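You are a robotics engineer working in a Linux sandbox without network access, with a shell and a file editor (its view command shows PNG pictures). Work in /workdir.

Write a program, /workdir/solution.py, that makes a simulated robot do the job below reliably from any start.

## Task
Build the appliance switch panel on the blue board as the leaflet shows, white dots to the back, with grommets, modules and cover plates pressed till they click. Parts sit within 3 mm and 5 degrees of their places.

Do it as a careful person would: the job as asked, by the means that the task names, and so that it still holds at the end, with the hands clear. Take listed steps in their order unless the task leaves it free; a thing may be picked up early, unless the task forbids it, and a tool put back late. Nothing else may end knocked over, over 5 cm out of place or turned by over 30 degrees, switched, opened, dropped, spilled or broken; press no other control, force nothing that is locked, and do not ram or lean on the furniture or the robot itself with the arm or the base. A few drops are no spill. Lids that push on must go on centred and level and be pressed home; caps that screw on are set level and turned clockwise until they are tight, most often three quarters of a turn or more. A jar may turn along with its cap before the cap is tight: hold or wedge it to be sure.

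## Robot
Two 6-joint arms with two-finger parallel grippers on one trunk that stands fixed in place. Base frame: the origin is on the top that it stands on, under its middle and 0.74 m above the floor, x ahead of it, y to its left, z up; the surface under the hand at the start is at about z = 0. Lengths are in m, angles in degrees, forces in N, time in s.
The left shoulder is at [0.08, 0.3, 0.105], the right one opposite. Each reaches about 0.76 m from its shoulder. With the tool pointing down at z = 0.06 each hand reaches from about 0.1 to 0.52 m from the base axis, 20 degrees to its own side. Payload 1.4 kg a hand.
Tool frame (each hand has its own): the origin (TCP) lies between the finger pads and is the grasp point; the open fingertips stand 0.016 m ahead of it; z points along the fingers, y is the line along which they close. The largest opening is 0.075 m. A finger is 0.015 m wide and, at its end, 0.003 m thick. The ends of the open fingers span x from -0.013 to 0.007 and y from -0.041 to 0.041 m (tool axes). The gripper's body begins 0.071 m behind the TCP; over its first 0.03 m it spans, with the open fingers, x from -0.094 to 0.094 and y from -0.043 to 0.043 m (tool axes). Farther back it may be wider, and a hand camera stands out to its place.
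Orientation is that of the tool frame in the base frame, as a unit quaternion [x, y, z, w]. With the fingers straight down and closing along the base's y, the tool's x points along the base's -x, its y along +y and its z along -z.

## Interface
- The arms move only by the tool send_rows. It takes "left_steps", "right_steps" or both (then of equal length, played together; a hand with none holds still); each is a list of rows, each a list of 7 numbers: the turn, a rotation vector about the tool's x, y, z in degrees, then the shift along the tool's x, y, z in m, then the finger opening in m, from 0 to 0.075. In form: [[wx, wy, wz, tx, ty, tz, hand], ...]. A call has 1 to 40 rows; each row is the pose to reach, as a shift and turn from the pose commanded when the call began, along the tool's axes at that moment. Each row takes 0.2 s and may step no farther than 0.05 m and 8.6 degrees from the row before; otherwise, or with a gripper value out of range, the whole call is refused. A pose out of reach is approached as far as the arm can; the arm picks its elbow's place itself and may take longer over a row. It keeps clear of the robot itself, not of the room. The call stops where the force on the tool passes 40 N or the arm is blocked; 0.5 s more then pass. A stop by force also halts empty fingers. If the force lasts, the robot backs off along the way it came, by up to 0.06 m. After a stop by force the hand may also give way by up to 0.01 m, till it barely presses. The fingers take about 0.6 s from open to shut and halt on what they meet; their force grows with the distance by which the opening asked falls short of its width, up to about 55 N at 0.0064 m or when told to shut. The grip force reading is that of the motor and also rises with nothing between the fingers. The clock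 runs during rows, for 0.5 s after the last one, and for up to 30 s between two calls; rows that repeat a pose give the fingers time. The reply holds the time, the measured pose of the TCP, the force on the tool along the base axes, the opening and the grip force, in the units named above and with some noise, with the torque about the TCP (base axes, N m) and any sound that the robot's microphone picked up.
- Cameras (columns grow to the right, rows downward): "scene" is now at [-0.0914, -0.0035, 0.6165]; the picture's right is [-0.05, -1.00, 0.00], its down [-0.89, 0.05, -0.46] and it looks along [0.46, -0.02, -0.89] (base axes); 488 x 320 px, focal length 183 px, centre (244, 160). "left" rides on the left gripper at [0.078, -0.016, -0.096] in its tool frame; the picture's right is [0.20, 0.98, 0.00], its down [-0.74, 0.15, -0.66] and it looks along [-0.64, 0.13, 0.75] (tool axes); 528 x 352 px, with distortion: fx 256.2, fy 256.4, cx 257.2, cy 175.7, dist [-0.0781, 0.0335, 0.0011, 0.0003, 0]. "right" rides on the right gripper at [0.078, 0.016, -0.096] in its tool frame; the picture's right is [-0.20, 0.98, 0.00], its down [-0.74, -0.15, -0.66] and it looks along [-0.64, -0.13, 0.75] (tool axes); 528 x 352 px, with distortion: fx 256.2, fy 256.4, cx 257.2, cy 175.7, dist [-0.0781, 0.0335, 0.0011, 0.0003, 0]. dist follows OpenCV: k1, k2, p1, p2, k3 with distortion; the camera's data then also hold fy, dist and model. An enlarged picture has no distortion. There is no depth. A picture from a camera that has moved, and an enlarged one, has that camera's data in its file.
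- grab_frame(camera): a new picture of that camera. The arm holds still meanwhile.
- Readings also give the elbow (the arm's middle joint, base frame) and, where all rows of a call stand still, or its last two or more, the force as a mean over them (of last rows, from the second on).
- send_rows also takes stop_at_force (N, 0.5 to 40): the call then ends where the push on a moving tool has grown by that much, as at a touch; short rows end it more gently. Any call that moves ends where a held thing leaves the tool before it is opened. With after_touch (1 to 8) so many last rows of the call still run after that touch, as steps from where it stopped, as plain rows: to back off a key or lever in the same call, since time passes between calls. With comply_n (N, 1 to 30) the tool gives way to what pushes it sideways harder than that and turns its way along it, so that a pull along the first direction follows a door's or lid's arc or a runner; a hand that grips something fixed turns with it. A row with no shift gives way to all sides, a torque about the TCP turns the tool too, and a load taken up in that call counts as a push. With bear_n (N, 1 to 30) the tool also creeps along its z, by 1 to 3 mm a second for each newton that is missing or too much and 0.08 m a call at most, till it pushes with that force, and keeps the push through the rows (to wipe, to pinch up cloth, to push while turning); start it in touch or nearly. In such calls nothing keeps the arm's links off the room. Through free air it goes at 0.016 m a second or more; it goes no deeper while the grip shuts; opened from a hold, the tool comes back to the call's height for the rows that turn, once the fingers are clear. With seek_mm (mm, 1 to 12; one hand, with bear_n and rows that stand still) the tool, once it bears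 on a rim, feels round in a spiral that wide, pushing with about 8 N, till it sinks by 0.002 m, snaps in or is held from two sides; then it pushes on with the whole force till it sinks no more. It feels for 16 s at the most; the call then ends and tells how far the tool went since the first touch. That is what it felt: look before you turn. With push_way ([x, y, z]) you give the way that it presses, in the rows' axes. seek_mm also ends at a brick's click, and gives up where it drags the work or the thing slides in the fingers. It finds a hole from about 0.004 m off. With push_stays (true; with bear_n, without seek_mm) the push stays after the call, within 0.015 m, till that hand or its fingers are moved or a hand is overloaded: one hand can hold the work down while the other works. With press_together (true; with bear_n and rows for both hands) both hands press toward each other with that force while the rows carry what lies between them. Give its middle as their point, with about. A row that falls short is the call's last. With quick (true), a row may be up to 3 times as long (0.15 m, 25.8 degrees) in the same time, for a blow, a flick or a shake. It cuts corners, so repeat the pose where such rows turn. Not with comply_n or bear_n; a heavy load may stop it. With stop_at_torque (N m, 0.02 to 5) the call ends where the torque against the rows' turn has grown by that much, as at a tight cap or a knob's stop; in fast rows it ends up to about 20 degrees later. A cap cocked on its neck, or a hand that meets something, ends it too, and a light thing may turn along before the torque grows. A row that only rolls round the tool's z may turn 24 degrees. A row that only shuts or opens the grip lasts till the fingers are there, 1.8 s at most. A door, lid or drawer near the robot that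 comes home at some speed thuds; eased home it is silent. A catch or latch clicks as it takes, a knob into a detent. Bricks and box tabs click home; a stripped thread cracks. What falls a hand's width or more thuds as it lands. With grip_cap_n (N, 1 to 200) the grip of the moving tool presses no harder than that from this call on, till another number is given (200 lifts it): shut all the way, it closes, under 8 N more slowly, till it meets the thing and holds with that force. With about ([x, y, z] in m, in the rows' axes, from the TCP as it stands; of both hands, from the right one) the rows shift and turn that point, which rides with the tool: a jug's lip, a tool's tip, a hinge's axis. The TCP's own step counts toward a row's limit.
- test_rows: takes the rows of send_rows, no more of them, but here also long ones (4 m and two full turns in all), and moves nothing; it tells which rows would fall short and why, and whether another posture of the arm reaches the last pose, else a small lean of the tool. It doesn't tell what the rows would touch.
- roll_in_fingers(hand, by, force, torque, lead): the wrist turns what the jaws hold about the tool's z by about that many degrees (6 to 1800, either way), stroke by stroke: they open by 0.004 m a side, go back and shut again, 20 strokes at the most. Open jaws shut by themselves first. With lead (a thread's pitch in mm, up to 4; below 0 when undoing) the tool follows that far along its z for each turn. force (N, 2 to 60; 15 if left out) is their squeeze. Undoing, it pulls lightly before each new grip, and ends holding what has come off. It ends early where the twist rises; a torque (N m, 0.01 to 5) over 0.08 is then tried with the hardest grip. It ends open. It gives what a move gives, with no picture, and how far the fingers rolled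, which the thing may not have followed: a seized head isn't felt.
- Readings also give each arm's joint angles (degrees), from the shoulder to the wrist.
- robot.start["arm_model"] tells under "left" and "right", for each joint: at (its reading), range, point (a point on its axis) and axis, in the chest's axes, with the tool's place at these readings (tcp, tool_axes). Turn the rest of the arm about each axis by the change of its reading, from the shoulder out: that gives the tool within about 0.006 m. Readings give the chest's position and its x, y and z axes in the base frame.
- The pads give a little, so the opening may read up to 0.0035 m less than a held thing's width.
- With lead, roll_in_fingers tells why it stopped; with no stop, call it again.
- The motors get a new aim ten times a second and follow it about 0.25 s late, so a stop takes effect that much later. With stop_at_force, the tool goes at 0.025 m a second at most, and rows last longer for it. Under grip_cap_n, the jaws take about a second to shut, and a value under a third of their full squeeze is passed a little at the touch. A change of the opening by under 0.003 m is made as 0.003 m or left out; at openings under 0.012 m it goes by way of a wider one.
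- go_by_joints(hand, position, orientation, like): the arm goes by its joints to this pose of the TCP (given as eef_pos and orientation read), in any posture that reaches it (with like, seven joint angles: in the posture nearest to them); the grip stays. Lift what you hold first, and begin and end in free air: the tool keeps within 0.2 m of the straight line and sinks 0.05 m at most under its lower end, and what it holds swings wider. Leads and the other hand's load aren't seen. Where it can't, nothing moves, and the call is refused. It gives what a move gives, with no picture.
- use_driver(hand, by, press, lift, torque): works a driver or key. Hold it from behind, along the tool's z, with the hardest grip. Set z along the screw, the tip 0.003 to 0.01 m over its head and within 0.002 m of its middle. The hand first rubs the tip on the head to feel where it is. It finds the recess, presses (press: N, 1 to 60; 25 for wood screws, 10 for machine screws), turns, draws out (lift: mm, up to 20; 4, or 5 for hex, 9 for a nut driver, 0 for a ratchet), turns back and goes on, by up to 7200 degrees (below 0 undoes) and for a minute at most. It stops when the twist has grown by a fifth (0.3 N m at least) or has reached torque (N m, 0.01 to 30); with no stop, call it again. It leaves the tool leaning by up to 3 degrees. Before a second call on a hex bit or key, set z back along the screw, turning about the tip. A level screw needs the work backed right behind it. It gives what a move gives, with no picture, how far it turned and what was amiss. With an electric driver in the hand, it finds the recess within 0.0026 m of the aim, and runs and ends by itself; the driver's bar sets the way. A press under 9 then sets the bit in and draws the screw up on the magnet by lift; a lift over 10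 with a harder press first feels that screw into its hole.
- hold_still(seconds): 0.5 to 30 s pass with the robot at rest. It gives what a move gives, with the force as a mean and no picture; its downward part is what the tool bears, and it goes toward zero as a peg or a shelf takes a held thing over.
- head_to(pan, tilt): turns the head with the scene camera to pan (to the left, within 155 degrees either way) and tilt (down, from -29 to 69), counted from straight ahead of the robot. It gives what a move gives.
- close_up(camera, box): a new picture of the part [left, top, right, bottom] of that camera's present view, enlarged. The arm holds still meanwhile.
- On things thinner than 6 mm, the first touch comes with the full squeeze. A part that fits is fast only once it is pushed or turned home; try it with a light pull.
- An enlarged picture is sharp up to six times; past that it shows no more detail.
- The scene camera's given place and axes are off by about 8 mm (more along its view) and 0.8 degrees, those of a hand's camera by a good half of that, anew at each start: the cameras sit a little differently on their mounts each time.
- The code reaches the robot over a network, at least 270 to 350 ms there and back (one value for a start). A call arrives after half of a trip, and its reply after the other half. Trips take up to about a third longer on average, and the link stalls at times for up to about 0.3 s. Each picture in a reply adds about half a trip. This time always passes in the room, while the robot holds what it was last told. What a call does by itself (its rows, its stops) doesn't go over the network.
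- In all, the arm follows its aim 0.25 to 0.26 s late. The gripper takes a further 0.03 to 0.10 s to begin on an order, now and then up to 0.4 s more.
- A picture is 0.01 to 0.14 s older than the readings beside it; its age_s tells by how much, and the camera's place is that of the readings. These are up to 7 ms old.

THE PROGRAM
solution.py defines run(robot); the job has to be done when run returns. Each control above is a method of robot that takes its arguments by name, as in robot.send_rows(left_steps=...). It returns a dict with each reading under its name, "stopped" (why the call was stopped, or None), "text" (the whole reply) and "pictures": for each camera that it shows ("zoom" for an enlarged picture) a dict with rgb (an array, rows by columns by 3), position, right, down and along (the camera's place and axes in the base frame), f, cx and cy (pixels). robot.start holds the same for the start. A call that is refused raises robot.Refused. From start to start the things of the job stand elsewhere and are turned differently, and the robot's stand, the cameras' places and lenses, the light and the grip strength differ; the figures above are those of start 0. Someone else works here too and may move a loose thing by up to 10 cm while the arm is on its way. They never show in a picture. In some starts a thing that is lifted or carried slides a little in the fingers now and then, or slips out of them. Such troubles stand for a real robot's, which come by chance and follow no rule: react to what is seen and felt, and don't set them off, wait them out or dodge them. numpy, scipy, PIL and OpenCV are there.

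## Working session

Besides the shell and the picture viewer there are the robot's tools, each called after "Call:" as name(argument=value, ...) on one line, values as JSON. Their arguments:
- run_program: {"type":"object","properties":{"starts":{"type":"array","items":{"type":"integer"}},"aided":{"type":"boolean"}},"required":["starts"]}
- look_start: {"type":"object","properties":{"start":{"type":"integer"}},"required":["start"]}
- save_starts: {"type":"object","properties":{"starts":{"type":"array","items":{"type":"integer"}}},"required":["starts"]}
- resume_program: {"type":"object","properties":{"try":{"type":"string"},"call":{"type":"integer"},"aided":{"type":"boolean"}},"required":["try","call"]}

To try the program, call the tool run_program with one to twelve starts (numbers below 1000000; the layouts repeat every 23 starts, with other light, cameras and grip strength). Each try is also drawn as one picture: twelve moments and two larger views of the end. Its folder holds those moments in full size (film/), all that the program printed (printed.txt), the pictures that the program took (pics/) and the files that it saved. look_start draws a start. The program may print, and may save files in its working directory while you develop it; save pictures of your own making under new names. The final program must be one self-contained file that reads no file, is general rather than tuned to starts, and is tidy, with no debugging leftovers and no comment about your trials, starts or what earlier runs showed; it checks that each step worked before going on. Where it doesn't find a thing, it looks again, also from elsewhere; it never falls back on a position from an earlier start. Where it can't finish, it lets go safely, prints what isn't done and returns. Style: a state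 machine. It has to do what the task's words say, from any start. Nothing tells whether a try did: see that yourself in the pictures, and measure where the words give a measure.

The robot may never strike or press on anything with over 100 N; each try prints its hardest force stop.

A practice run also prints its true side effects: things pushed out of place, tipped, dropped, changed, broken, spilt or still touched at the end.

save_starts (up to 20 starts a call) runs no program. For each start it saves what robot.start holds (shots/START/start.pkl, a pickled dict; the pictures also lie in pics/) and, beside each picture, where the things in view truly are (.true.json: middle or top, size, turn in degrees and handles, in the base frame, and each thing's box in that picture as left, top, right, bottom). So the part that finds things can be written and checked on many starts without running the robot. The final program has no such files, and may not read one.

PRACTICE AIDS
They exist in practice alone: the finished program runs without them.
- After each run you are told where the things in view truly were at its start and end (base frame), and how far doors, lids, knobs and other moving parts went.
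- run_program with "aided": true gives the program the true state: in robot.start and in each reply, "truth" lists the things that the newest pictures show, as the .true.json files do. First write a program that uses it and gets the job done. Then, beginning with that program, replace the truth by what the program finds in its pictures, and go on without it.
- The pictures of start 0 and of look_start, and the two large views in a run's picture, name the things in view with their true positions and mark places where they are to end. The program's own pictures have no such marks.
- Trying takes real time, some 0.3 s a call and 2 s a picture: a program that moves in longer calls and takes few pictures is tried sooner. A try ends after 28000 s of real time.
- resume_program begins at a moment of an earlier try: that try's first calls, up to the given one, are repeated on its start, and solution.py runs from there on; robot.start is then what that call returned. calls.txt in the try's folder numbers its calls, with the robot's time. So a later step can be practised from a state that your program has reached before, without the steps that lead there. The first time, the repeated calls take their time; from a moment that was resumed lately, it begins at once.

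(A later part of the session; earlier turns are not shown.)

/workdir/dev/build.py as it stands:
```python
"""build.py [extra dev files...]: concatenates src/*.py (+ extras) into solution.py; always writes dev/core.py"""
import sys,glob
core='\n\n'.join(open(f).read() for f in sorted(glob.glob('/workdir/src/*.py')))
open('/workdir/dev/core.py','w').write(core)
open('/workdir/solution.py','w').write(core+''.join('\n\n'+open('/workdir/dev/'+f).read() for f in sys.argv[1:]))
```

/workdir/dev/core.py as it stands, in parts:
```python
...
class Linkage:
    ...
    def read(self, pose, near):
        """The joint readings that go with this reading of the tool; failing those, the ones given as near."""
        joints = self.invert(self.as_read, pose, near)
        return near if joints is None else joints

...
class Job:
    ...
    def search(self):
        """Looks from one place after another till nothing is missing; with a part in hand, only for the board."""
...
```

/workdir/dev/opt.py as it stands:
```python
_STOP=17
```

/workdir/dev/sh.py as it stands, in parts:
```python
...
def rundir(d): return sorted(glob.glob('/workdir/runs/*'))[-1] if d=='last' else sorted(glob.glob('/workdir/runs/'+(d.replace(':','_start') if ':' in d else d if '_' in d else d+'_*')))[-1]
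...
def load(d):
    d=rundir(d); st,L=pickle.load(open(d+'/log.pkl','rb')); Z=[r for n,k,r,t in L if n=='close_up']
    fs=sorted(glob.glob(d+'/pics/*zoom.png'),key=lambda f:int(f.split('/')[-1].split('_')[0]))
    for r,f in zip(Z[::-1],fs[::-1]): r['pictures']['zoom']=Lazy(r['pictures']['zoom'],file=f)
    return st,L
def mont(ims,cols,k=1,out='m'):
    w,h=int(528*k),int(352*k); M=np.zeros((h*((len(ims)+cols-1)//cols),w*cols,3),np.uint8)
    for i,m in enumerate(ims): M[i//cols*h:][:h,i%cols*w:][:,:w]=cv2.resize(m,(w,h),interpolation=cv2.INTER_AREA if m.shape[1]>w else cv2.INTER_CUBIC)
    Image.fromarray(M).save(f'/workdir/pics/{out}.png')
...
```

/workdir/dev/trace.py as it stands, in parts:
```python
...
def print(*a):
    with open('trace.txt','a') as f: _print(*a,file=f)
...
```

View /workdir/runs/047_start207/film.png

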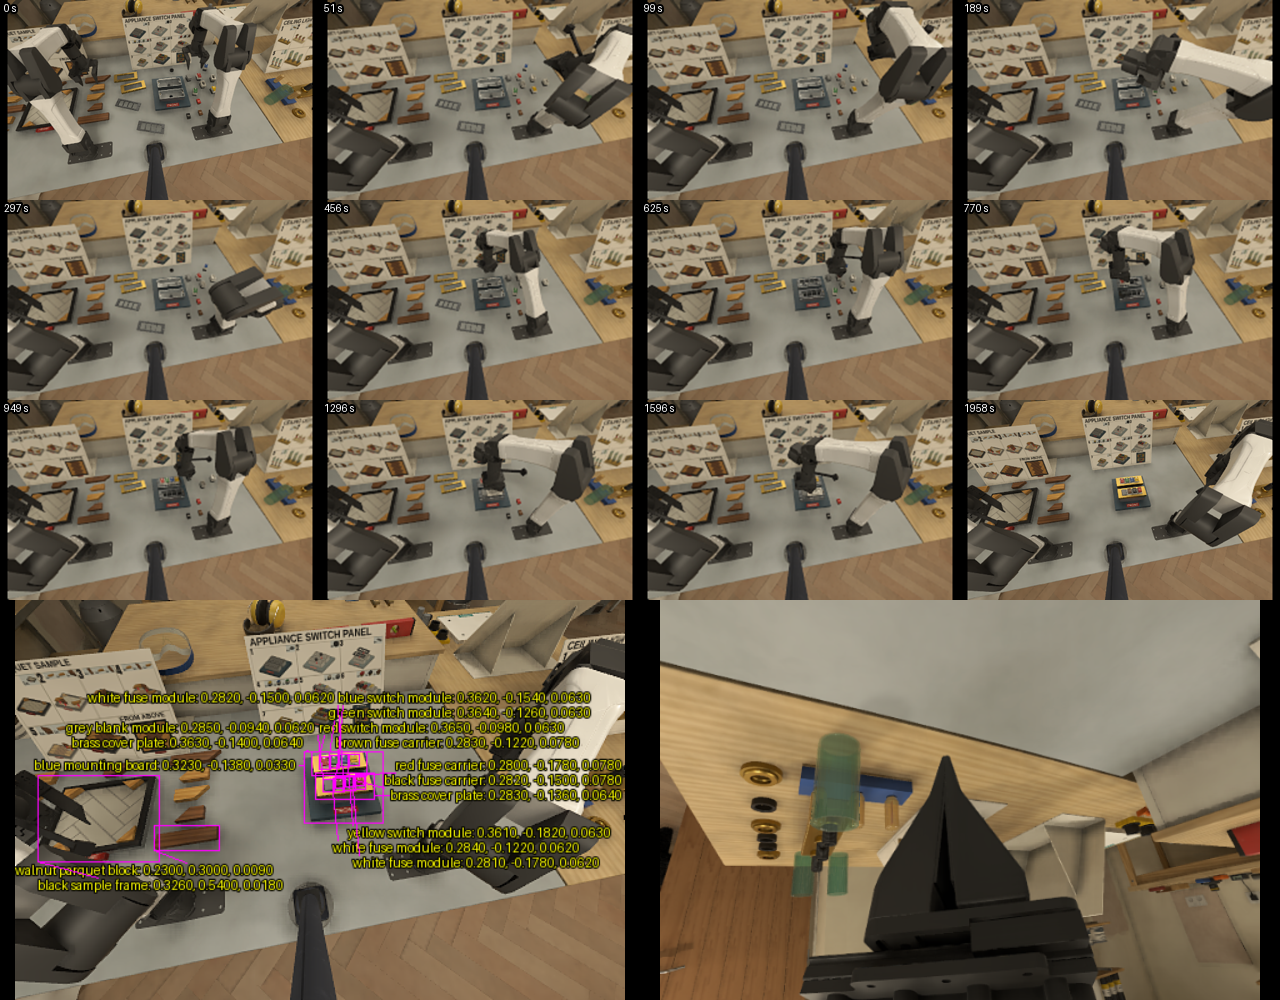

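```bash
cd /workdir; cat > dev/cm.py <<'E'
"""cm.py RUN cols scale a:b[:step] -> montage of the pictures of a run with no log"""
import sys,glob,numpy as np,cv2
from PIL import Image
from sh import mont,rundir
fs=sorted(glob.glob(rundir(sys.argv[1])+'/pics/*zoom.png'),key=lambda f:int(f.split('/')[-1].split('_')[0]))
ims=[]
for s in sys.argv[4:]:
  for i in range(*map(int,s.split(':'))):
    if i<len(fs):
        m=np.array(Image.open(fs[i]))[...,:3].copy(); cv2.putText(m,str(i),(4,34),0,1.2,(255,0,255),3); ims.append(m)
mont(ims,int(sys.argv[2]),float(sys.argv[3])); print(len(fs),len(ims))
E
cd dev; python3 cm.py 047:207 8 0.3 170:284:2; awk '$4=="close_up"{n++; if(n%10==0) printf "%d:%s ",n,$2}' ../runs/047_start207/calls.txt
```

```text
281 56
10:28.7 20:41.6 30:64.5 40:87.2 50:278.2 60:331.0 70:347.2 80:369.3 90:411.9 100:487.4 110:575.9 120:625.0 130:706.8 140:788.3 150:871.5 160:939.7 170:1014.5 180:1094.3 190:1172.2 200:1386.8 210:1441.3 220:1490.0 230:1545.0 240:1612.1 250:1669.6 260:1728.6 270:1832.9 280:1924.4 
```

View /workdir/pics/m.png

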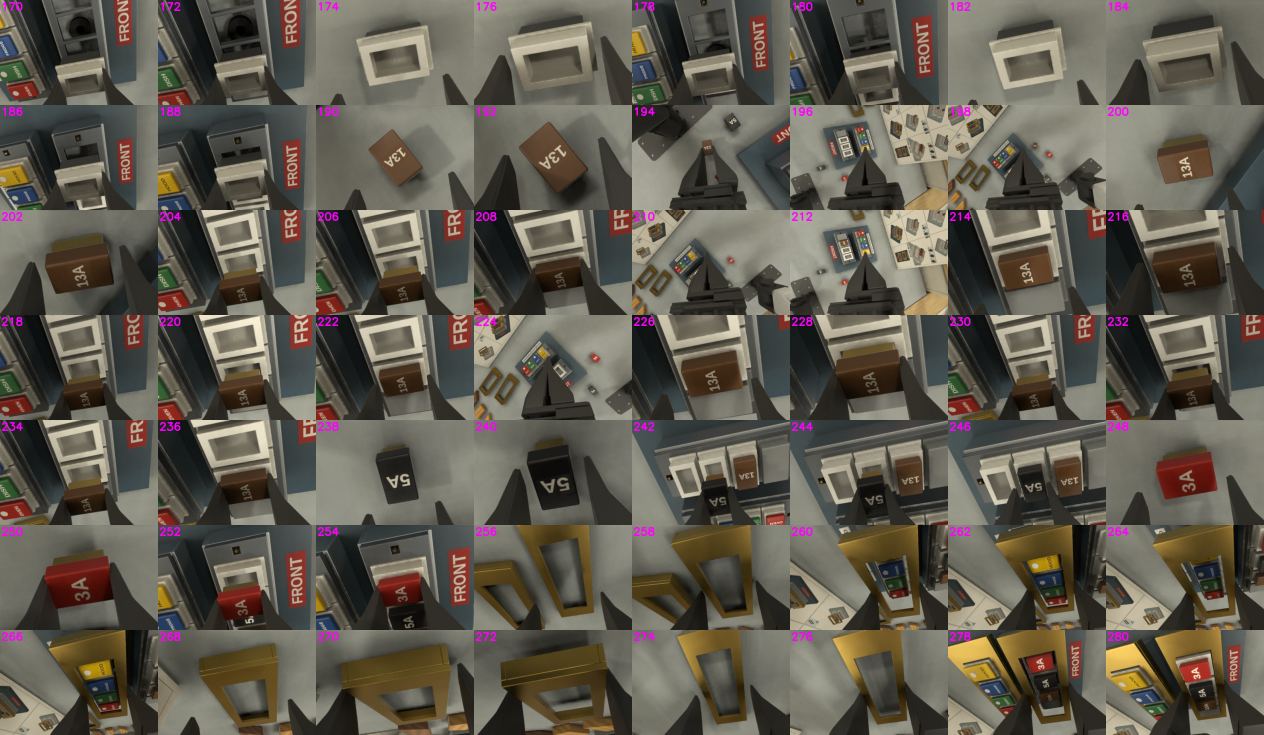

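```bash
cd /workdir/dev; python3 cm.py 047:207 3 0.8 207:210 221:224 235:238
```

```text
281 9
```

View /workdir/pics/m.png

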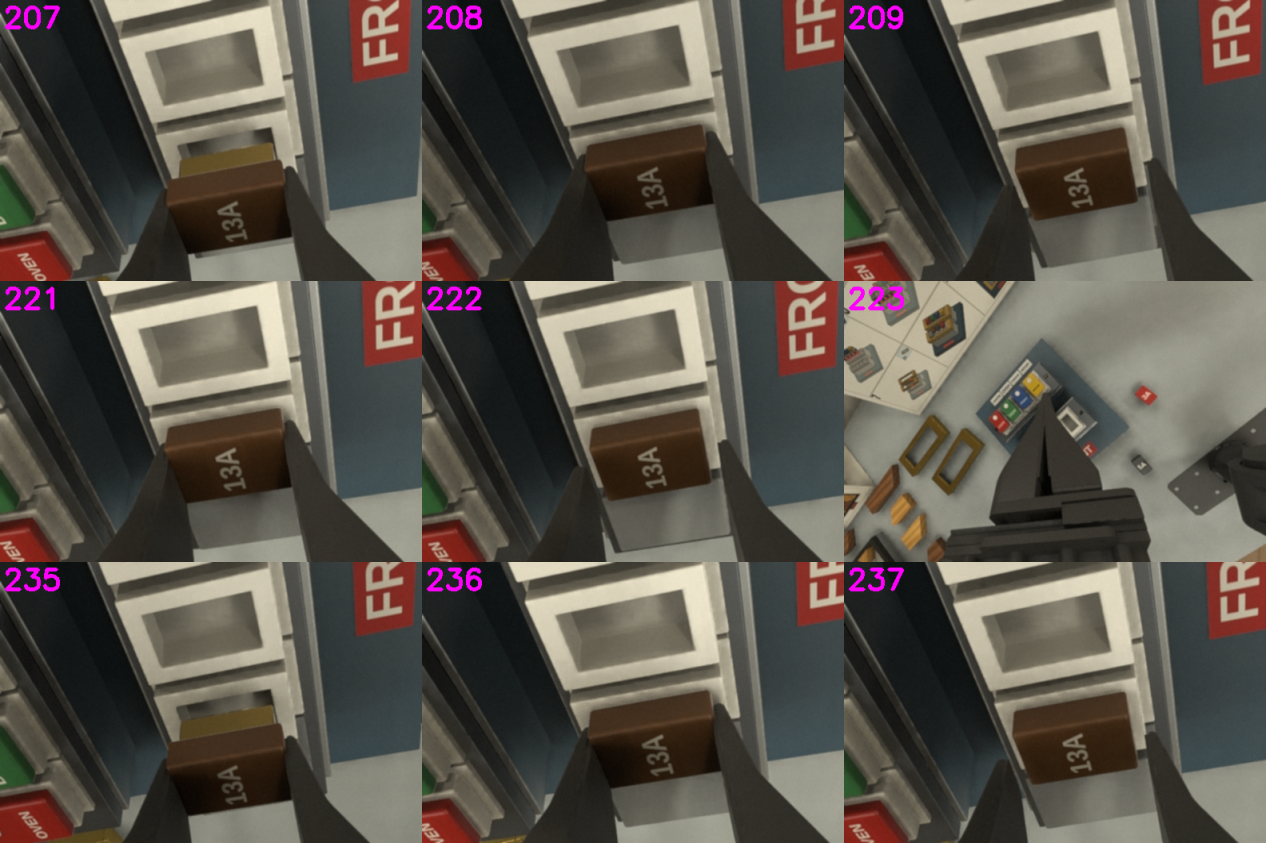

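```bash
cd /workdir/dev; cat > chk.py <<'E'
import glob,re,numpy as np
np.set_printoptions(precision=2,suppress=True,linewidth=200)
R={'carrier':[],'yoke':[]}
for f in sorted(glob.glob('/workdir/runs/0[34]*/trace.txt')):
    L=open(f).read().split('\n'); k=None
    for i,l in enumerate(L):
        if '] approach' in l: k='carrier' if 'carrier' in l else 'yoke' if 'yoke' in l else None
        if '] check' in l and k and L[i+1].startswith('     '):
            e=np.array(re.search(r'\[(.*?)\]',L[i+1])[1].split(),float); R[k].append(e)
            if (abs(e)>[2.5,2.5,2.5,1.6,1.6,1.3]).any(): print(f.split('/')[-2],k,L[i+1].strip(),L[i+2][:40])
for k,v in R.items():
    v=np.array(v); print(k,len(v),'mean',v.mean(0),'sd',v.std(0),'p99',np.percentile(abs(v),99,axis=0))
E
python3 chk.py
```

```text
034_start58 carrier 688 [-1.3  -1.35 -1.39 -0.16 -1.36  1.55] F [-0.3 -0.6 -1. ] [0.84 0.9  0.79] [689 t1092] choose 
036_start117 carrier 699 [ 0.99  3.35 -0.37  0.14  0.94  4.28] F [ -0.9   0.4 -11.9] [0.37 0.81 0.69] CHECK: the black carrier is not home
038_start132 carrier 752 [-2.85  3.   -0.66 -0.64 -0.88  1.1 ] F [2.2 1.  1.1] [0.76 0.77 0.78] [753 t1183] choose 
044_start146 carrier 731 [-2.69 -1.36 -0.51 -0.2  -0.46  0.71] F [1.  0.4 0.5] [0.71 0.73 0.83] [732 t1018] choose 
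carrier 287 mean [ 0.01 -0.04 -0.05 -0.13 -0.09  0.16] sd [0.49 0.38 0.27 0.34 0.36 0.33] p99 [2.39 1.41 1.07 0.73 1.11 1.16]
yoke 198 mean [ 0.04  0.04  0.01 -0.15 -0.04  0.09] sd [0.13 0.11 0.12 0.2  0.19 0.19] p99 [0.34 0.26 0.3  0.54 0.53 0.54]
```

```bash
cd /workdir/dev; python3 build.py rec.py opt.py trace.py
```

```text
(no output)
```

Call:
run_program(starts=[207,205,212,213,214,215,216,217,218,219,220,221])

```text
start 207: the program ran to its end; ended at 1947 s after 1515 calls; force stops 0; side effects: none; picture: runs/048_start207/film.png
truly, at the start (base frame, m): blue mounting board middle [0.323, -0.138, 0.033], turned -93.0 degrees; grid yoke middle [0.131, 0.005, 0.004], turned -109.0 degrees; grid yoke middle [0.287, 0.116, 0.004], turned -114.0 degrees; brown fuse carrier middle [0.158, -0.27, 0.011], turned -90.0 degrees; black fuse carrier middle [0.151, -0.201, 0.011], turned -94.0 degrees; red fuse carrier middle [0.227, -0.284, 0.011], turned -89.0 degrees; brass cover plate middle [0.406, 0.078, 0.008], turned -84.0 degrees; cable grommet middle [0.5, -0.19, 0.008], turned -88.0 degrees; brass cover plate middle [0.496, 0.121, 0.008], turned -90.0 degrees; red switch module middle [0.401, -0.344, 0.019], turned -95.0 degrees; green switch module middle [0.293, -0.283, 0.019], turned -110.0 degrees; blue switch module middle [0.475, -0.418, 0.019], turned -118.0 degrees; yellow switch module middle [0.286, -0.397, 0.019], turned -88.0 degrees; grey blank module middle [0.405, -0.278, 0.018], turned -84.0 degrees; white fuse module middle [0.336, -0.347, 0.018], turned -92.0 degrees; white fuse module middle [0.373, -0.428, 0.018], turned -101.0 degrees
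truly, at the end (base frame, m): blue mounting board middle [0.323, -0.138, 0.033], turned -93.0 degrees; brown fuse carrier middle [0.284, -0.123, 0.078], turned -93.0 degrees; black fuse carrier middle [0.283, -0.151, 0.078], turned -93.0 degrees; red fuse carrier middle [0.28, -0.178, 0.078], turned -93.0 degrees; brass cover plate middle [0.363, -0.14, 0.064], turned -93.0 degrees; brass cover plate middle [0.283, -0.136, 0.064], turned -93.0 degrees; red switch module middle [0.365, -0.098, 0.063], turned -92.0 degrees; green switch module middle [0.364, -0.126, 0.063], turned -92.0 degrees; blue switch module middle [0.362, -0.154, 0.063], turned -92.0 degrees; yellow switch module middle [0.361, -0.182, 0.063], turned -93.0 degrees; grey blank module middle [0.285, -0.094, 0.062], turned -92.0 degrees; white fuse module middle [0.284, -0.122, 0.062], turned -93.0 degrees; white fuse module middle [0.281, -0.178, 0.062], turned -93.0 degrees; white fuse module middle [0.282, -0.15, 0.062], turned -93.0 degrees; walnut parquet block middle [0.23, 0.3, 0.009], turned -90.0 degrees; black sample frame middle [0.326, 0.54, 0.018], turned -90.0 degrees
fitted 17 calls 1515

start 205: the program ran to its end; ended at 1251 s after 885 calls; force stops 0; side effects: none; picture: runs/048_start205/film.png
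truly, at the start (base frame, m): blue mounting board middle [0.367, -0.235, 0.033], turned -89.0 degrees; grid yoke middle [0.134, -0.03, 0.004], turned -112.0 degrees; grid yoke middle [0.309, -0.011, 0.004], turned -102.0 degrees; black fuse carrier middle [0.167, -0.261, 0.011], turned -65.0 degrees; red fuse carrier middle [0.228, -0.37, 0.011], turned -108.0 degrees; brass cover plate middle [0.398, -0.006, 0.008], turned -94.0 degrees; cable grommet middle [0.469, -0.372, 0.008], turned -105.0 degrees; brass cover plate middle [0.483, 0.01, 0.008], turned -87.0 degrees; red switch module middle [0.416, -0.449, 0.019], turned -91.0 degrees; green switch module middle [0.32, -0.38, 0.019], turned -101.0 degrees; blue switch module middle [0.493, -0.441, 0.019], turned -121.0 degrees; yellow switch module middle [0.32, -0.503, 0.019], turned -95.0 degrees; grey blank module middle [0.402, -0.403, 0.018], turned -90.0 degrees; white fuse module middle [0.296, -0.442, 0.018], turned -97.0 degrees; white fuse module middle [0.39, -0.509, 0.018], turned -69.0 degrees; white fuse module middle [0.303, -0.568, 0.018], turned -126.0 degrees
truly, at the end (base frame, m): blue mounting board middle [0.367, -0.235, 0.033], turned -89.0 degrees; grid yoke middle [0.407, -0.235, 0.06], turned -89.0 degrees; grid yoke middle [0.327, -0.236, 0.06], turned -89.0 degrees; brown fuse carrier middle [0.326, -0.222, 0.078], turned -89.0 degrees; black fuse carrier middle [0.327, -0.25, 0.078], turned -89.0 degrees; red fuse carrier middle [0.327, -0.278, 0.078], turned -89.0 degrees; brass cover plate middle [0.407, -0.235, 0.064], turned -89.0 degrees; brass cover plate middle [0.327, -0.236, 0.064], turned -89.0 degrees; red switch module middle [0.407, -0.193, 0.063], turned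 -89.0 degrees; green switch module middle [0.407, -0.221, 0.063], turned -89.0 degrees; blue switch module middle [0.407, -0.249, 0.063], turned -89.0 degrees; yellow switch module middle [0.408, -0.277, 0.063], turned -89.0 degrees; grey blank module middle [0.327, -0.194, 0.062], turned -89.0 degrees; white fuse module middle [0.327, -0.222, 0.062], turned -89.0 degrees; white fuse module middle [0.328, -0.278, 0.062], turned -89.0 degrees; white fuse module middle [0.327, -0.25, 0.062], turned -89.0 degrees
fitted 17 calls 885

start 212: the program ran to its end; ended at 1524 s after 1117 calls; force stops 0; side effects: none; picture: runs/048_start212/film.png
truly, at the start (base frame, m): blue mounting board middle [0.359, -0.126, 0.033], turned -89.0 degrees; grid yoke middle [0.135, 0.02, 0.004], turned -92.0 degrees; grid yoke middle [0.263, 0.066, 0.004], turned -89.0 degrees; black fuse carrier middle [0.142, -0.175, 0.011], turned -86.0 degrees; red fuse carrier middle [0.243, -0.334, 0.011], turned -118.0 degrees; cable grommet middle [0.125, -0.442, 0.008], turned -82.0 degrees; brass cover plate middle [0.396, 0.08, 0.008], turned -81.0 degrees; cable grommet middle [0.454, -0.292, 0.008], turned -62.0 degrees; brass cover plate middle [0.518, 0.082, 0.008], turned -109.0 degrees; red switch module middle [0.375, -0.338, 0.019], turned -108.0 degrees; green switch module middle [0.302, -0.269, 0.019], turned -102.0 degrees; blue switch module middle [0.291, -0.501, 0.019], turned -71.0 degrees; yellow switch module middle [0.29, -0.395, 0.019], turned -75.0 degrees; grey blank module middle [0.395, -0.276, 0.018], turned -82.0 degrees; white fuse module middle [0.311, -0.317, 0.018], turned -95.0 degrees; white fuse module middle [0.386, -0.421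, 0.018], turned -109.0 degrees
truly, at the end (base frame, m): blue mounting board middle [0.359, -0.126, 0.033], turned -88.0 degrees; brown fuse carrier middle [0.318, -0.113, 0.078], turned -88.0 degrees; black fuse carrier middle [0.319, -0.14, 0.078], turned -88.0 degrees; red fuse carrier middle [0.319, -0.169, 0.078], turned -88.0 degrees; brass cover plate middle [0.399, -0.125, 0.064], turned -88.0 degrees; brass cover plate middle [0.319, -0.127, 0.064], turned -88.0 degrees; red switch module middle [0.398, -0.083, 0.063], turned -88.0 degrees; green switch module middle [0.398, -0.111, 0.063], turned -88.0 degrees; blue switch module middle [0.399, -0.139, 0.063], turned -88.0 degrees; yellow switch module middle [0.4, -0.167, 0.063], turned -88.0 degrees; grey blank module middle [0.318, -0.085, 0.062], turned -88.0 degrees; white fuse module middle [0.318, -0.113, 0.062], turned -88.0 degrees; white fuse module middle [0.32, -0.169, 0.062], turned -89.0 degrees; white fuse module middle [0.319, -0.141, 0.062], turned -89.0 degrees; walnut parquet block middle [0.23, 0.3, 0.009], turned -90.0 degrees; black sample frame middle [0.326, 0.54, 0.018], turned -90.0 degrees
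fitted 17 calls 1117

start 213: the program ran to its end; ended at 1295 s after 912 calls; force stops 0; side effects: none; picture: runs/048_start213/film.png
truly, at the start (base frame, m): blue mounting board middle [0.35, -0.135, 0.033], turned -98.0 degrees; grid yoke middle [0.132, -0.037, 0.004], turned -92.0 degrees; grid yoke middle [0.251, 0.099, 0.004], turned -75.0 degrees; black fuse carrier middle [0.148, -0.177, 0.011], turned -105.0 degrees; red fuse carrier middle [0.235, -0.285, 0.011], turned -115.0 degrees; cable grommet middle [0.204, -0.355, 0.008], turned -117.0 degrees; brass cover plate middle [0.392, 0.122, 0.008], turned -95.0 degrees; cable grommet middle [0.504, -0.255, 0.008], turned -102.0 degrees; brass cover plate middle [0.478, 0.117, 0.008], turned -93.0 degrees; red switch module middle [0.431, -0.339, 0.019], turned -81.0 degrees; green switch module middle [0.315, -0.296, 0.019], turned -93.0 degrees; blue switch module middle [0.478, -0.446, 0.019], turned -65.0 degrees; yellow switch module middle [0.306, -0.408, 0.019], turned -85.0 degrees; grey blank module middle [0.404, -0.292, 0.018], turned -87.0 degrees; white fuse module middle [0.305, -0.35, 0.018], turned -102.0 degrees; white fuse module middle [0.388, -0.432, 0.018], turned -100.0 degrees
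truly, at the end (base frame, m): blue mounting board middle [0.35, -0.135, 0.033], turned -98.0 degrees; brown fuse carrier middle [0.312, -0.116, 0.078], turned -99.0 degrees; black fuse carrier middle [0.309, -0.143, 0.078], turned -98.0 degrees; red fuse carrier middle [0.305, -0.171, 0.078], turned -98.0 degrees; brass cover plate middle [0.389, -0.141, 0.064], turned -98.0 degrees; brass cover plate middle [0.31, -0.129, 0.064], turned -98.0 degrees; red switch module middle [0.395, -0.099, 0.063], turned -99.0 degrees; green switch module middle [0.391, -0.127, 0.063], turned -99.0 degrees; blue switch module middle [0.387, -0.154, 0.063], turned -99.0 degrees; yellow switch module middle [0.383, -0.182, 0.063], turned -99.0 degrees; grey blank module middle [0.316, -0.088, 0.062], turned -98.0 degrees; white fuse module middle [0.312, -0.115, 0.062], turned -98.0 degrees; white fuse module middle [0.308, -0.143, 0.062], turned -98.0 degrees; white fuse module middle [0.304, -0.171, 0.062], turned -98.0 degrees; walnut parquet block middle [0.23, 0.3, 0.009], turned -90.0 degrees; black sample frame middle [0.326, 0.54, 0.018], turned -90.0 degrees
fitted 17 calls 912

start 214: the program ran to its end; ended at 1201 s after 849 calls; force stops 0; side effects: none; picture: runs/048_start214/film.png
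truly, at the start (base frame, m): blue mounting board middle [0.321, -0.143, 0.033], turned -96.0 degrees; grid yoke middle [0.187, 0.059, 0.004], turned -80.0 degrees; grid yoke middle [0.276, 0.114, 0.004], turned -95.0 degrees; brown fuse carrier middle [0.315, -0.441, 0.011], turned -83.0 degrees; black fuse carrier middle [0.126, -0.19, 0.011], turned -98.0 degrees; red fuse carrier middle [0.235, -0.341, 0.011], turned -90.0 degrees; brass cover plate middle [0.402, 0.061, 0.008], turned -92.0 degrees; cable grommet middle [0.502, -0.27, 0.008], turned -107.0 degrees; brass cover plate middle [0.484, 0.085, 0.008], turned -87.0 degrees; red switch module middle [0.422, -0.328, 0.019], turned -91.0 degrees; green switch module middle [0.309, -0.285, 0.019], turned -90.0 degrees; blue switch module middle [0.484, -0.363, 0.019], turned -88.0 degrees; yellow switch module middle [0.308, -0.398, 0.019], turned -93.0 degrees; grey blank module middle [0.481, -0.208, 0.018], turned -61.0 degrees; white fuse module middle [0.294, -0.34, 0.018], turned -65.0 degrees; white fuse module middle [0.41, -0.38, 0.018], turned -119.0 degrees
truly, at the end (base frame, m): blue mounting board middle [0.321, -0.143, 0.033], turned -96.0 degrees; brown fuse carrier middle [0.283, -0.125, 0.078], turned -95.0 degrees; black fuse carrier middle [0.28, -0.154, 0.078], turned -96.0 degrees; red fuse carrier middle [0.277, -0.181, 0.078], turned -95.0 degrees; brass cover plate middle [0.361, -0.147, 0.064], turned -95.0 degrees; brass cover plate middle [0.281, -0.139, 0.064], turned -96.0 degrees; red switch module middle [0.365, -0.106, 0.063], turned -96.0 degrees; green switch module middle [0.362, -0.133, 0.063], turned -96.0 degrees; blue switch module middle [0.36, -0.161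, 0.063], turned -96.0 degrees; yellow switch module middle [0.357, -0.189, 0.063], turned -95.0 degrees; grey blank module middle [0.286, -0.098, 0.062], turned -96.0 degrees; white fuse module middle [0.28, -0.153, 0.062], turned -95.0 degrees; white fuse module middle [0.277, -0.181, 0.062], turned -96.0 degrees; white fuse module middle [0.283, -0.125, 0.062], turned -95.0 degrees; walnut parquet block middle [0.23, 0.3, 0.009], turned -90.0 degrees; walnut parquet block middle [0.3, 0.3, 0.009], turned -90.0 degrees
fitted 17 calls 849

start 215: the program ran to its end; ended at 1512 s after 1042 calls; force stops 0; side effects: none; picture: runs/048_start215/film.png
truly, at the start (base frame, m): blue mounting board middle [0.328, -0.128, 0.033], turned -95.0 degrees; grid yoke middle [0.148, 0.075, 0.004], turned -61.0 degrees; grid yoke middle [0.294, 0.106, 0.004], turned -111.0 degrees; black fuse carrier middle [0.138, -0.239, 0.011], turned -105.0 degrees; cable grommet middle [0.29, -0.492, 0.008], turned -107.0 degrees; brass cover plate middle [0.396, 0.081, 0.008], turned -90.0 degrees; cable grommet middle [0.473, -0.27, 0.008], turned -87.0 degrees; brass cover plate middle [0.49, 0.075, 0.008], turned -90.0 degrees; red switch module middle [0.386, -0.331, 0.019], turned -94.0 degrees; green switch module middle [0.307, -0.28, 0.019], turned -78.0 degrees; blue switch module middle [0.477, -0.441, 0.019], turned -87.0 degrees; yellow switch module middle [0.307, -0.404, 0.019], turned -84.0 degrees; grey blank module middle [0.387, -0.279, 0.018], turned -89.0 degrees; white fuse module middle [0.303, -0.351, 0.018], turned -86.0 degrees; white fuse module middle [0.496, -0.338, 0.018], turned -76.0 degrees; white fuse module middle [0.396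, -0.496, 0.018], turned -120.0 degrees
truly, at the end (base frame, m): blue mounting board middle [0.328, -0.127, 0.033], turned -95.0 degrees; brown fuse carrier middle [0.289, -0.11, 0.078], turned -95.0 degrees; black fuse carrier middle [0.287, -0.138, 0.078], turned -96.0 degrees; red fuse carrier middle [0.284, -0.166, 0.078], turned -95.0 degrees; brass cover plate middle [0.368, -0.131, 0.064], turned -95.0 degrees; brass cover plate middle [0.288, -0.124, 0.064], turned -96.0 degrees; red switch module middle [0.372, -0.089, 0.063], turned -95.0 degrees; green switch module middle [0.369, -0.117, 0.063], turned -96.0 degrees; blue switch module middle [0.366, -0.145, 0.063], turned -96.0 degrees; yellow switch module middle [0.364, -0.173, 0.063], turned -96.0 degrees; grey blank module middle [0.292, -0.082, 0.062], turned -96.0 degrees; white fuse module middle [0.289, -0.11, 0.062], turned -95.0 degrees; white fuse module middle [0.284, -0.165, 0.062], turned -95.0 degrees; white fuse module middle [0.287, -0.138, 0.062], turned -96.0 degrees; walnut parquet block middle [0.23, 0.3, 0.009], turned -90.0 degrees; black sample frame middle [0.326, 0.54, 0.018], turned -90.0 degrees
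fitted 17 calls 1042

start 216: the program ran to its end; ended at 1221 s after 832 calls; force stops 0; side effects: none; picture: runs/048_start216/film.png
truly, at the start (base frame, m): blue mounting board middle [0.284, -0.142, 0.033], turned -85.0 degrees; grid yoke middle [0.171, 0.079, 0.004], turned -108.0 degrees; grid yoke middle [0.281, 0.106, 0.004], turned -93.0 degrees; black fuse carrier middle [0.24, -0.283, 0.011], turned -85.0 degrees; cable grommet middle [0.192, -0.487, 0.008], turned -92.0 degrees; brass cover plate middle [0.406, 0.1, 0.008], turned -97.0 degrees; cable grommet middle [0.433, -0.15, 0.008], turned -90.0 degrees; brass cover plate middle [0.537, 0.079, 0.008], turned -92.0 degrees; red switch module middle [0.419, -0.334, 0.019], turned -73.0 degrees; green switch module middle [0.445, -0.196, 0.019], turned -101.0 degrees; blue switch module middle [0.334, -0.504, 0.019], turned -85.0 degrees; yellow switch module middle [0.318, -0.4, 0.019], turned -95.0 degrees; grey blank module middle [0.379, -0.284, 0.018], turned -89.0 degrees; white fuse module middle [0.305, -0.323, 0.018], turned -93.0 degrees; white fuse module middle [0.399, -0.415, 0.018], turned -96.0 degrees; white fuse module middle [0.29, -0.445, 0.018], turned -87.0 degrees
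truly, at the end (base frame, m): blue mounting board middle [0.284, -0.142, 0.033], turned -85.0 degrees; brown fuse carrier middle [0.242, -0.131, 0.078], turned -86.0 degrees; black fuse carrier middle [0.245, -0.159, 0.078], turned -85.0 degrees; red fuse carrier middle [0.247, -0.187, 0.078], turned -85.0 degrees; brass cover plate middle [0.324, -0.139, 0.064], turned -85.0 degrees; brass cover plate middle [0.244, -0.145, 0.064], turned -85.0 degrees; red switch module middle [0.32, -0.097, 0.063], turned -85.0 degrees; green switch module middle [0.322, -0.125, 0.063], turned -85.0 degrees; blue switch module middle [0.325, -0.152, 0.063], turned -85.0 degrees; yellow switch module middle [0.327, -0.18, 0.063], turned -86.0 degrees; grey blank module middle [0.24, -0.103, 0.062], turned -86.0 degrees; white fuse module middle [0.243, -0.131, 0.062], turned -85.0 degrees; white fuse module middle [0.247, -0.187, 0.062], turned -85.0 degrees; white fuse module middle [0.245, -0.159, 0.062], turned -85.0 degrees; walnut parquet block middle [0.23, 0.3, 0.009], turned -90.0 degrees; black sample frame middle [0.326, 0.54, 0.018], turned -90.0 degrees
fitted 17 calls 832

start 217: the program ran to its end; ended at 1452 s after 1043 calls; force stops 0; side effects: none; picture: runs/048_start217/film.png
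truly, at the start (base frame, m): blue mounting board middle [0.342, -0.149, 0.033], turned -90.0 degrees; grid yoke middle [0.18, 0.044, 0.004], turned -71.0 degrees; grid yoke middle [0.278, 0.116, 0.004], turned -84.0 degrees; black fuse carrier middle [0.174, -0.207, 0.011], turned -108.0 degrees; red fuse carrier middle [0.153, -0.276, 0.011], turned -65.0 degrees; cable grommet middle [0.125, -0.442, 0.008], turned -94.0 degrees; brass cover plate middle [0.395, 0.102, 0.008], turned -85.0 degrees; cable grommet middle [0.492, -0.266, 0.008], turned -92.0 degrees; brass cover plate middle [0.487, 0.056, 0.008], turned -97.0 degrees; red switch module middle [0.408, -0.338, 0.019], turned -74.0 degrees; green switch module middle [0.319, -0.294, 0.019], turned -79.0 degrees; blue switch module middle [0.483, -0.379, 0.019], turned -126.0 degrees; yellow switch module middle [0.313, -0.396, 0.019], turned -69.0 degrees; grey blank module middle [0.402, -0.28, 0.018], turned -91.0 degrees; white fuse module middle [0.291, -0.346, 0.018], turned -86.0 degrees; white fuse module middle [0.388, -0.414, 0.018], turned -111.0 degrees
truly, at the end (base frame, m): blue mounting board middle [0.342, -0.149, 0.033], turned -90.0 degrees; brown fuse carrier middle [0.302, -0.135, 0.078], turned -90.0 degrees; black fuse carrier middle [0.301, -0.163, 0.078], turned -90.0 degrees; red fuse carrier middle [0.302, -0.191, 0.078], turned -90.0 degrees; brass cover plate middle [0.382, -0.149, 0.064], turned -90.0 degrees; brass cover plate middle [0.302, -0.149, 0.064], turned -90.0 degrees; red switch module middle [0.382, -0.107, 0.063], turned -90.0 degrees; green switch module middle [0.382, -0.135, 0.063], turned -90.0 degrees; blue switch module middle [0.382, -0.163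, 0.063], turned -89.0 degrees; yellow switch module middle [0.382, -0.191, 0.063], turned -90.0 degrees; grey blank module middle [0.302, -0.107, 0.062], turned -90.0 degrees; white fuse module middle [0.302, -0.135, 0.062], turned -90.0 degrees; white fuse module middle [0.302, -0.191, 0.062], turned -90.0 degrees; white fuse module middle [0.302, -0.163, 0.062], turned -91.0 degrees; walnut parquet block middle [0.23, 0.3, 0.009], turned -90.0 degrees; black sample frame middle [0.326, 0.54, 0.018], turned -90.0 degrees
fitted 17 calls 1043

start 218: the program ran to its end; ended at 1293 s after 905 calls; force stops 0; side effects: none; picture: runs/048_start218/film.png
truly, at the start (base frame, m): blue mounting board middle [0.313, -0.134, 0.033], turned -96.0 degrees; grid yoke middle [0.137, 0.044, 0.004], turned -78.0 degrees; grid yoke middle [0.273, 0.084, 0.004], turned -78.0 degrees; black fuse carrier middle [0.148, -0.224, 0.011], turned -65.0 degrees; red fuse carrier middle [0.258, -0.338, 0.011], turned -75.0 degrees; cable grommet middle [0.16, -0.471, 0.008], turned -110.0 degrees; brass cover plate middle [0.393, 0.082, 0.008], turned -99.0 degrees; cable grommet middle [0.415, -0.29, 0.008], turned -121.0 degrees; brass cover plate middle [0.487, 0.021, 0.008], turned -88.0 degrees; red switch module middle [0.418, -0.348, 0.019], turned -84.0 degrees; green switch module middle [0.312, -0.285, 0.019], turned -80.0 degrees; blue switch module middle [0.44, -0.465, 0.019], turned -92.0 degrees; yellow switch module middle [0.303, -0.404, 0.019], turned -91.0 degrees; grey blank module middle [0.498, -0.21, 0.018], turned -72.0 degrees; white fuse module middle [0.314, -0.355, 0.018], turned -95.0 degrees; white fuse module middle [0.374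, -0.422, 0.018], turned -86.0 degrees
truly, at the end (base frame, m): blue mounting board middle [0.313, -0.134, 0.033], turned -96.0 degrees; brown fuse carrier middle [0.274, -0.115, 0.078], turned -96.0 degrees; black fuse carrier middle [0.271, -0.143, 0.078], turned -96.0 degrees; red fuse carrier middle [0.269, -0.172, 0.078], turned -96.0 degrees; brass cover plate middle [0.352, -0.138, 0.064], turned -96.0 degrees; brass cover plate middle [0.273, -0.129, 0.064], turned -97.0 degrees; red switch module middle [0.357, -0.096, 0.063], turned -96.0 degrees; green switch module middle [0.354, -0.124, 0.063], turned -95.0 degrees; blue switch module middle [0.351, -0.152, 0.063], turned -96.0 degrees; yellow switch module middle [0.348, -0.18, 0.063], turned -96.0 degrees; grey blank module middle [0.278, -0.087, 0.062], turned -96.0 degrees; white fuse module middle [0.274, -0.115, 0.062], turned -96.0 degrees; white fuse module middle [0.268, -0.171, 0.062], turned -96.0 degrees; white fuse module middle [0.271, -0.143, 0.062], turned -96.0 degrees; walnut parquet block middle [0.23, 0.3, 0.009], turned -90.0 degrees; black sample frame middle [0.326, 0.54, 0.018], turned -90.0 degrees
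fitted 17 calls 905

start 219: the program ran to its end; ended at 1213 s after 843 calls; force stops 0; side effects: none; picture: runs/048_start219/film.png
truly, at the start (base frame, m): blue mounting board middle [0.308, -0.125, 0.033], turned -93.0 degrees; grid yoke middle [0.157, 0.082, 0.004], turned -70.0 degrees; grid yoke middle [0.308, 0.12, 0.004], turned -97.0 degrees; black fuse carrier middle [0.145, -0.241, 0.011], turned -103.0 degrees; red fuse carrier middle [0.233, -0.264, 0.011], turned -87.0 degrees; cable grommet middle [0.234, -0.327, 0.008], turned -90.0 degrees; brass cover plate middle [0.403, 0.099, 0.008], turned -100.0 degrees; cable grommet middle [0.467, -0.202, 0.008], turned -81.0 degrees; brass cover plate middle [0.496, 0.003, 0.008], turned -91.0 degrees; red switch module middle [0.426, -0.34, 0.019], turned -90.0 degrees; green switch module middle [0.301, -0.288, 0.019], turned -89.0 degrees; blue switch module middle [0.398, -0.472, 0.019], turned -124.0 degrees; yellow switch module middle [0.292, -0.388, 0.019], turned -82.0 degrees; grey blank module middle [0.398, -0.284, 0.018], turned -70.0 degrees; white fuse module middle [0.321, -0.333, 0.018], turned -96.0 degrees; white fuse module middle [0.365, -0.382, 0.018], turned -85.0 degrees
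truly, at the end (base frame, m): blue mounting board middle [0.308, -0.125, 0.033], turned -93.0 degrees; grid yoke middle [0.348, -0.127, 0.06], turned -93.0 degrees; grid yoke middle [0.268, -0.123, 0.06], turned -93.0 degrees; brown fuse carrier middle [0.268, -0.109, 0.078], turned -91.0 degrees; black fuse carrier middle [0.268, -0.137, 0.078], turned -93.0 degrees; red fuse carrier middle [0.266, -0.165, 0.078], turned -93.0 degrees; brass cover plate middle [0.348, -0.127, 0.064], turned -93.0 degrees; brass cover plate middle [0.268, -0.123, 0.064], turned -93.0 degrees; red switch module middle [0.35, -0.085, 0.063], turned -93.0 degrees; green switch module middle [0.348, -0.113, 0.063], turned -93.0 degrees; blue switch module middle [0.347, -0.141, 0.063], turned -93.0 degrees; yellow switch module middle [0.346, -0.169, 0.063], turned -93.0 degrees; grey blank module middle [0.27, -0.081, 0.062], turned -93.0 degrees; white fuse module middle [0.268, -0.109, 0.062], turned -93.0 degrees; white fuse module middle [0.267, -0.137, 0.062], turned -93.0 degrees; white fuse module middle [0.266, -0.165, 0.062], turned -93.0 degrees
fitted 17 calls 843

start 220: the program ran to its end; ended at 6229 s after 3035 calls; force stops 0; side effects: none; picture: runs/048_start220/film.png
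truly, at the start (base frame, m): blue mounting board middle [0.317, -0.135, 0.033], turned -90.0 degrees; grid yoke middle [0.209, 0.1, 0.004], turned -98.0 degrees; grid yoke middle [0.31, 0.103, 0.004], turned -89.0 degrees; black fuse carrier middle [0.107, -0.158, 0.011], turned -100.0 degrees; cable grommet middle [0.136, -0.431, 0.008], turned -73.0 degrees; brass cover plate middle [0.388, 0.074, 0.008], turned -94.0 degrees; cable grommet middle [0.463, -0.283, 0.008], turned -107.0 degrees; brass cover plate middle [0.563, 0.065, 0.008], turned -103.0 degrees; red switch module middle [0.444, -0.36, 0.019], turned -86.0 degrees; green switch module middle [0.288, -0.276, 0.019], turned -88.0 degrees; blue switch module middle [0.293, -0.495, 0.019], turned -89.0 degrees; yellow switch module middle [0.309, -0.401, 0.019], turned -88.0 degrees; grey blank module middle [0.38, -0.278, 0.018], turned -96.0 degrees; white fuse module middle [0.368, -0.333, 0.018], turned -85.0 degrees; white fuse module middle [0.371, -0.411, 0.018], turned -117.0 degrees; white fuse module middle [0.306, -0.333, 0.018], turned -69.0 degrees
truly, at the end (base frame, m): blue mounting board middle [0.317, -0.135, 0.033], turned -90.0 degrees; grid yoke middle [0.209, 0.1, 0.004], turned -98.0 degrees; grid yoke middle [0.31, 0.103, 0.004], turned -89.0 degrees; black fuse carrier middle [0.107, -0.158, 0.011], turned -100.0 degrees; red fuse carrier middle [0.225, -0.374, 0.011], turned -86.0 degrees; brass cover plate middle [0.388, 0.074, 0.008], turned -94.0 degrees; cable grommet middle [0.357, -0.135, 0.026], turned -50.0 degrees; brass cover plate middle [0.563, 0.065, 0.008], turned -103.0 degrees; red switch module middle [0.444, -0.36, 0.019], turned -86.0 degrees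; green switch module middle [0.288, -0.276, 0.019], turned -88.0 degrees; blue switch module middle [0.293, -0.495, 0.019], turned -89.0 degrees; yellow switch module middle [0.309, -0.401, 0.019], turned -88.0 degrees; grey blank module middle [0.38, -0.278, 0.018], turned -96.0 degrees; white fuse module middle [0.368, -0.333, 0.018], turned -85.0 degrees; white fuse module middle [0.371, -0.411, 0.018], turned -117.0 degrees; white fuse module middle [0.306, -0.333, 0.018], turned -69.0 degrees
fitted 1 calls 3035

start 221: the program ran to its end; ended at 1439 s after 1062 calls; force stops 0; side effects: none; picture: runs/048_start221/film.png
truly, at the start (base frame, m): blue mounting board middle [0.325, -0.143, 0.033], turned -88.0 degrees; grid yoke middle [0.152, 0.004, 0.004], turned -98.0 degrees; grid yoke middle [0.289, 0.09, 0.004], turned -115.0 degrees; brown fuse carrier middle [0.306, -0.441, 0.011], turned -98.0 degrees; black fuse carrier middle [0.134, -0.239, 0.011], turned -64.0 degrees; cable grommet middle [0.139, -0.452, 0.008], turned -62.0 degrees; brass cover plate middle [0.414, 0.102, 0.008], turned -90.0 degrees; cable grommet middle [0.504, -0.171, 0.008], turned -59.0 degrees; brass cover plate middle [0.496, 0.08, 0.008], turned -85.0 degrees; red switch module middle [0.446, -0.356, 0.019], turned -56.0 degrees; green switch module middle [0.301, -0.284, 0.019], turned -86.0 degrees; blue switch module middle [0.431, -0.446, 0.019], turned -94.0 degrees; yellow switch module middle [0.294, -0.386, 0.019], turned -95.0 degrees; grey blank module middle [0.398, -0.3, 0.018], turned -92.0 degrees; white fuse module middle [0.33, -0.333, 0.018], turned -98.0 degrees; white fuse module middle [0.362, -0.401, 0.018], turned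 -101.0 degrees
truly, at the end (base frame, m): blue mounting board middle [0.325, -0.143, 0.033], turned -88.0 degrees; brown fuse carrier middle [0.285, -0.131, 0.078], turned -88.0 degrees; black fuse carrier middle [0.285, -0.158, 0.078], turned -88.0 degrees; red fuse carrier middle [0.286, -0.187, 0.078], turned -88.0 degrees; brass cover plate middle [0.365, -0.142, 0.064], turned -88.0 degrees; brass cover plate middle [0.285, -0.144, 0.064], turned -88.0 degrees; red switch module middle [0.364, -0.1, 0.063], turned -88.0 degrees; green switch module middle [0.365, -0.128, 0.063], turned -88.0 degrees; blue switch module middle [0.365, -0.156, 0.063], turned -88.0 degrees; yellow switch module middle [0.366, -0.184, 0.063], turned -88.0 degrees; grey blank module middle [0.284, -0.102, 0.062], turned -88.0 degrees; white fuse module middle [0.285, -0.13, 0.062], turned -88.0 degrees; white fuse module middle [0.286, -0.186, 0.062], turned -88.0 degrees; white fuse module middle [0.285, -0.158, 0.062], turned -88.0 degrees; walnut parquet block middle [0.23, 0.3, 0.009], turned -90.0 degrees; black sample frame middle [0.326, 0.54, 0.018], turned -90.0 degrees
fitted 17 calls 1062
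```

```bash
cd /workdir; md5sum solution.py; wc -l runs/048_start220/trace.txt; grep -v "^     " runs/048_start220/trace.txt | cut -c1-190 | head -90
```

```text
62af22e9d1b2131a59b2446122ebd414  solution.py
521 runs/048_start220/trace.txt
[0 t0] prepare 
[2 t7] search 
   missing []
[88 t104] choose 
[90 t107] approach black grommet at [ 134. -431.   -0.] side 0 lean 0
APPROACH: the black grommet is not where it was
[94 t111] recover 
[95 t114] search 
   missing ['black grommet']
[135 t181] choose 
[135 t181] approach black grommet at [ 462. -287.    0.] side 29 lean 0
[143 t192] grasp 
[147 t198] carry open 26.0 in hand [-0.03 -0.1   0.28  0.75  0.26 -0.21]
[151 t205] align 
[158 t213] insert 
[162 t218] press 
   >> 168 heard: snap
[171 t237] release F [25]
[174 t244] check 
[174 t244] choose 
[174 t244] hunt 
L180 2.50 t0 @35,-431,7
L187 1.51 t111 1.46 t113 1.43 t109 @91,-303,14
L194 1.57 t119 1.52 t118 @91,-315,12
L201 2.51 t0 @35,-431,7
L208 1.54 t113 1.54 t112 @93,-354,20
L215 1.59 t119 1.54 t118 @91,-315,14
L222 1.78 t25 1.77 t28 1.74 t23 @36,-432,9
L229 1.50 t113 @90,-362,13
L236 1.57 t119 1.52 t118 @90,-315,12
L243 1.54 t112 1.47 t113 1.44 t113 @90,-308,12
L250 1.56 t119 1.48 t117 @92,-315,14
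L257 1.63 t127 1.62 t128 @98,-302,18
L264 -
L271 1.42 t112 @265,-110,39
L279 -
L286 1.51 t113 @90,-288,11
L293 1.56 t114 1.55 t115 @91,-289,14
L300 -
L307 -
L314 2.52 t0 @36,-431,8
L321 1.54 t113 @91,-356,17
L328 1.61 t119 @92,-310,15
L335 2.54 t0 @35,-431,8
L342 1.54 t113 @92,-361,18
L349 1.58 t118 @90,-312,11
L356 1.74 t57 1.71 t72 1.69 t22 @191,-253,11
L363 -
L371 1.57 t119 1.50 t117 @91,-315,13
L378 1.53 t113 1.51 t112 @90,-355,15
L385 1.55 t119 1.52 t117 @90,-315,12
[386 t647] search 
   missing []
[386 t647] choose 
[386 t647] hunt 
L393 1.44 t106 @90,-233,17
L401 1.61 t108 @89,-314,11
L410 2.24 t1 @35,-431,8
L418 1.55 t109 1.45 t39 @90,-343,17
L425 1.62 t114 1.52 t113 @90,-311,14
L433 1.68 t123 1.52 t116 1.51 t121 @93,-313,15
L441 1.53 t109 @90,-292,14
L449 2.46 t0 @36,-431,8
L456 1.63 t109 1.46 t104 @89,-342,14
L463 1.73 t114 1.60 t113 1.55 t115 @91,-318,14
L471 1.50 t71 @19,23,10
L479 1.60 t125 1.47 t125 @92,-299,11
L486 -
L494 1.66 t115 1.60 t113 @91,-320,14
L502 1.62 t109 1.57 t109 1.52 t108 @89,-320,14
[503 t894] search 
   missing []
[503 t894] choose 
[503 t894] hunt 
L510 1.65 t116 1.58 t114 1.50 t108 @90,-313,12
L518 1.61 t108 1.56 t110 @89,-315,11
L526 -
L534 1.67 t125 1.66 t124 1.63 t125 @94,-317,16
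L542 1.60 t115 1.50 t112 @90,-289,12
L550 1.58 t111 1.45 t105 @89,-289,11
L558 -
L566 1.63 t127 1.62 t126 1.44 t120 @92,-291,12
L574 2.34 t0 @36,-431,8
L581 1.64 t110 1.61 t110 @90,-318,14
L588 1.66 t116 1.56 t115 @90,-311,13
L595 -
L603 1.67 t115 1.54 t115 1.48 t115 @91,-308,14
L611 1.56 t106 @89,-287,14
[612 t1117] search 
   missing []
```

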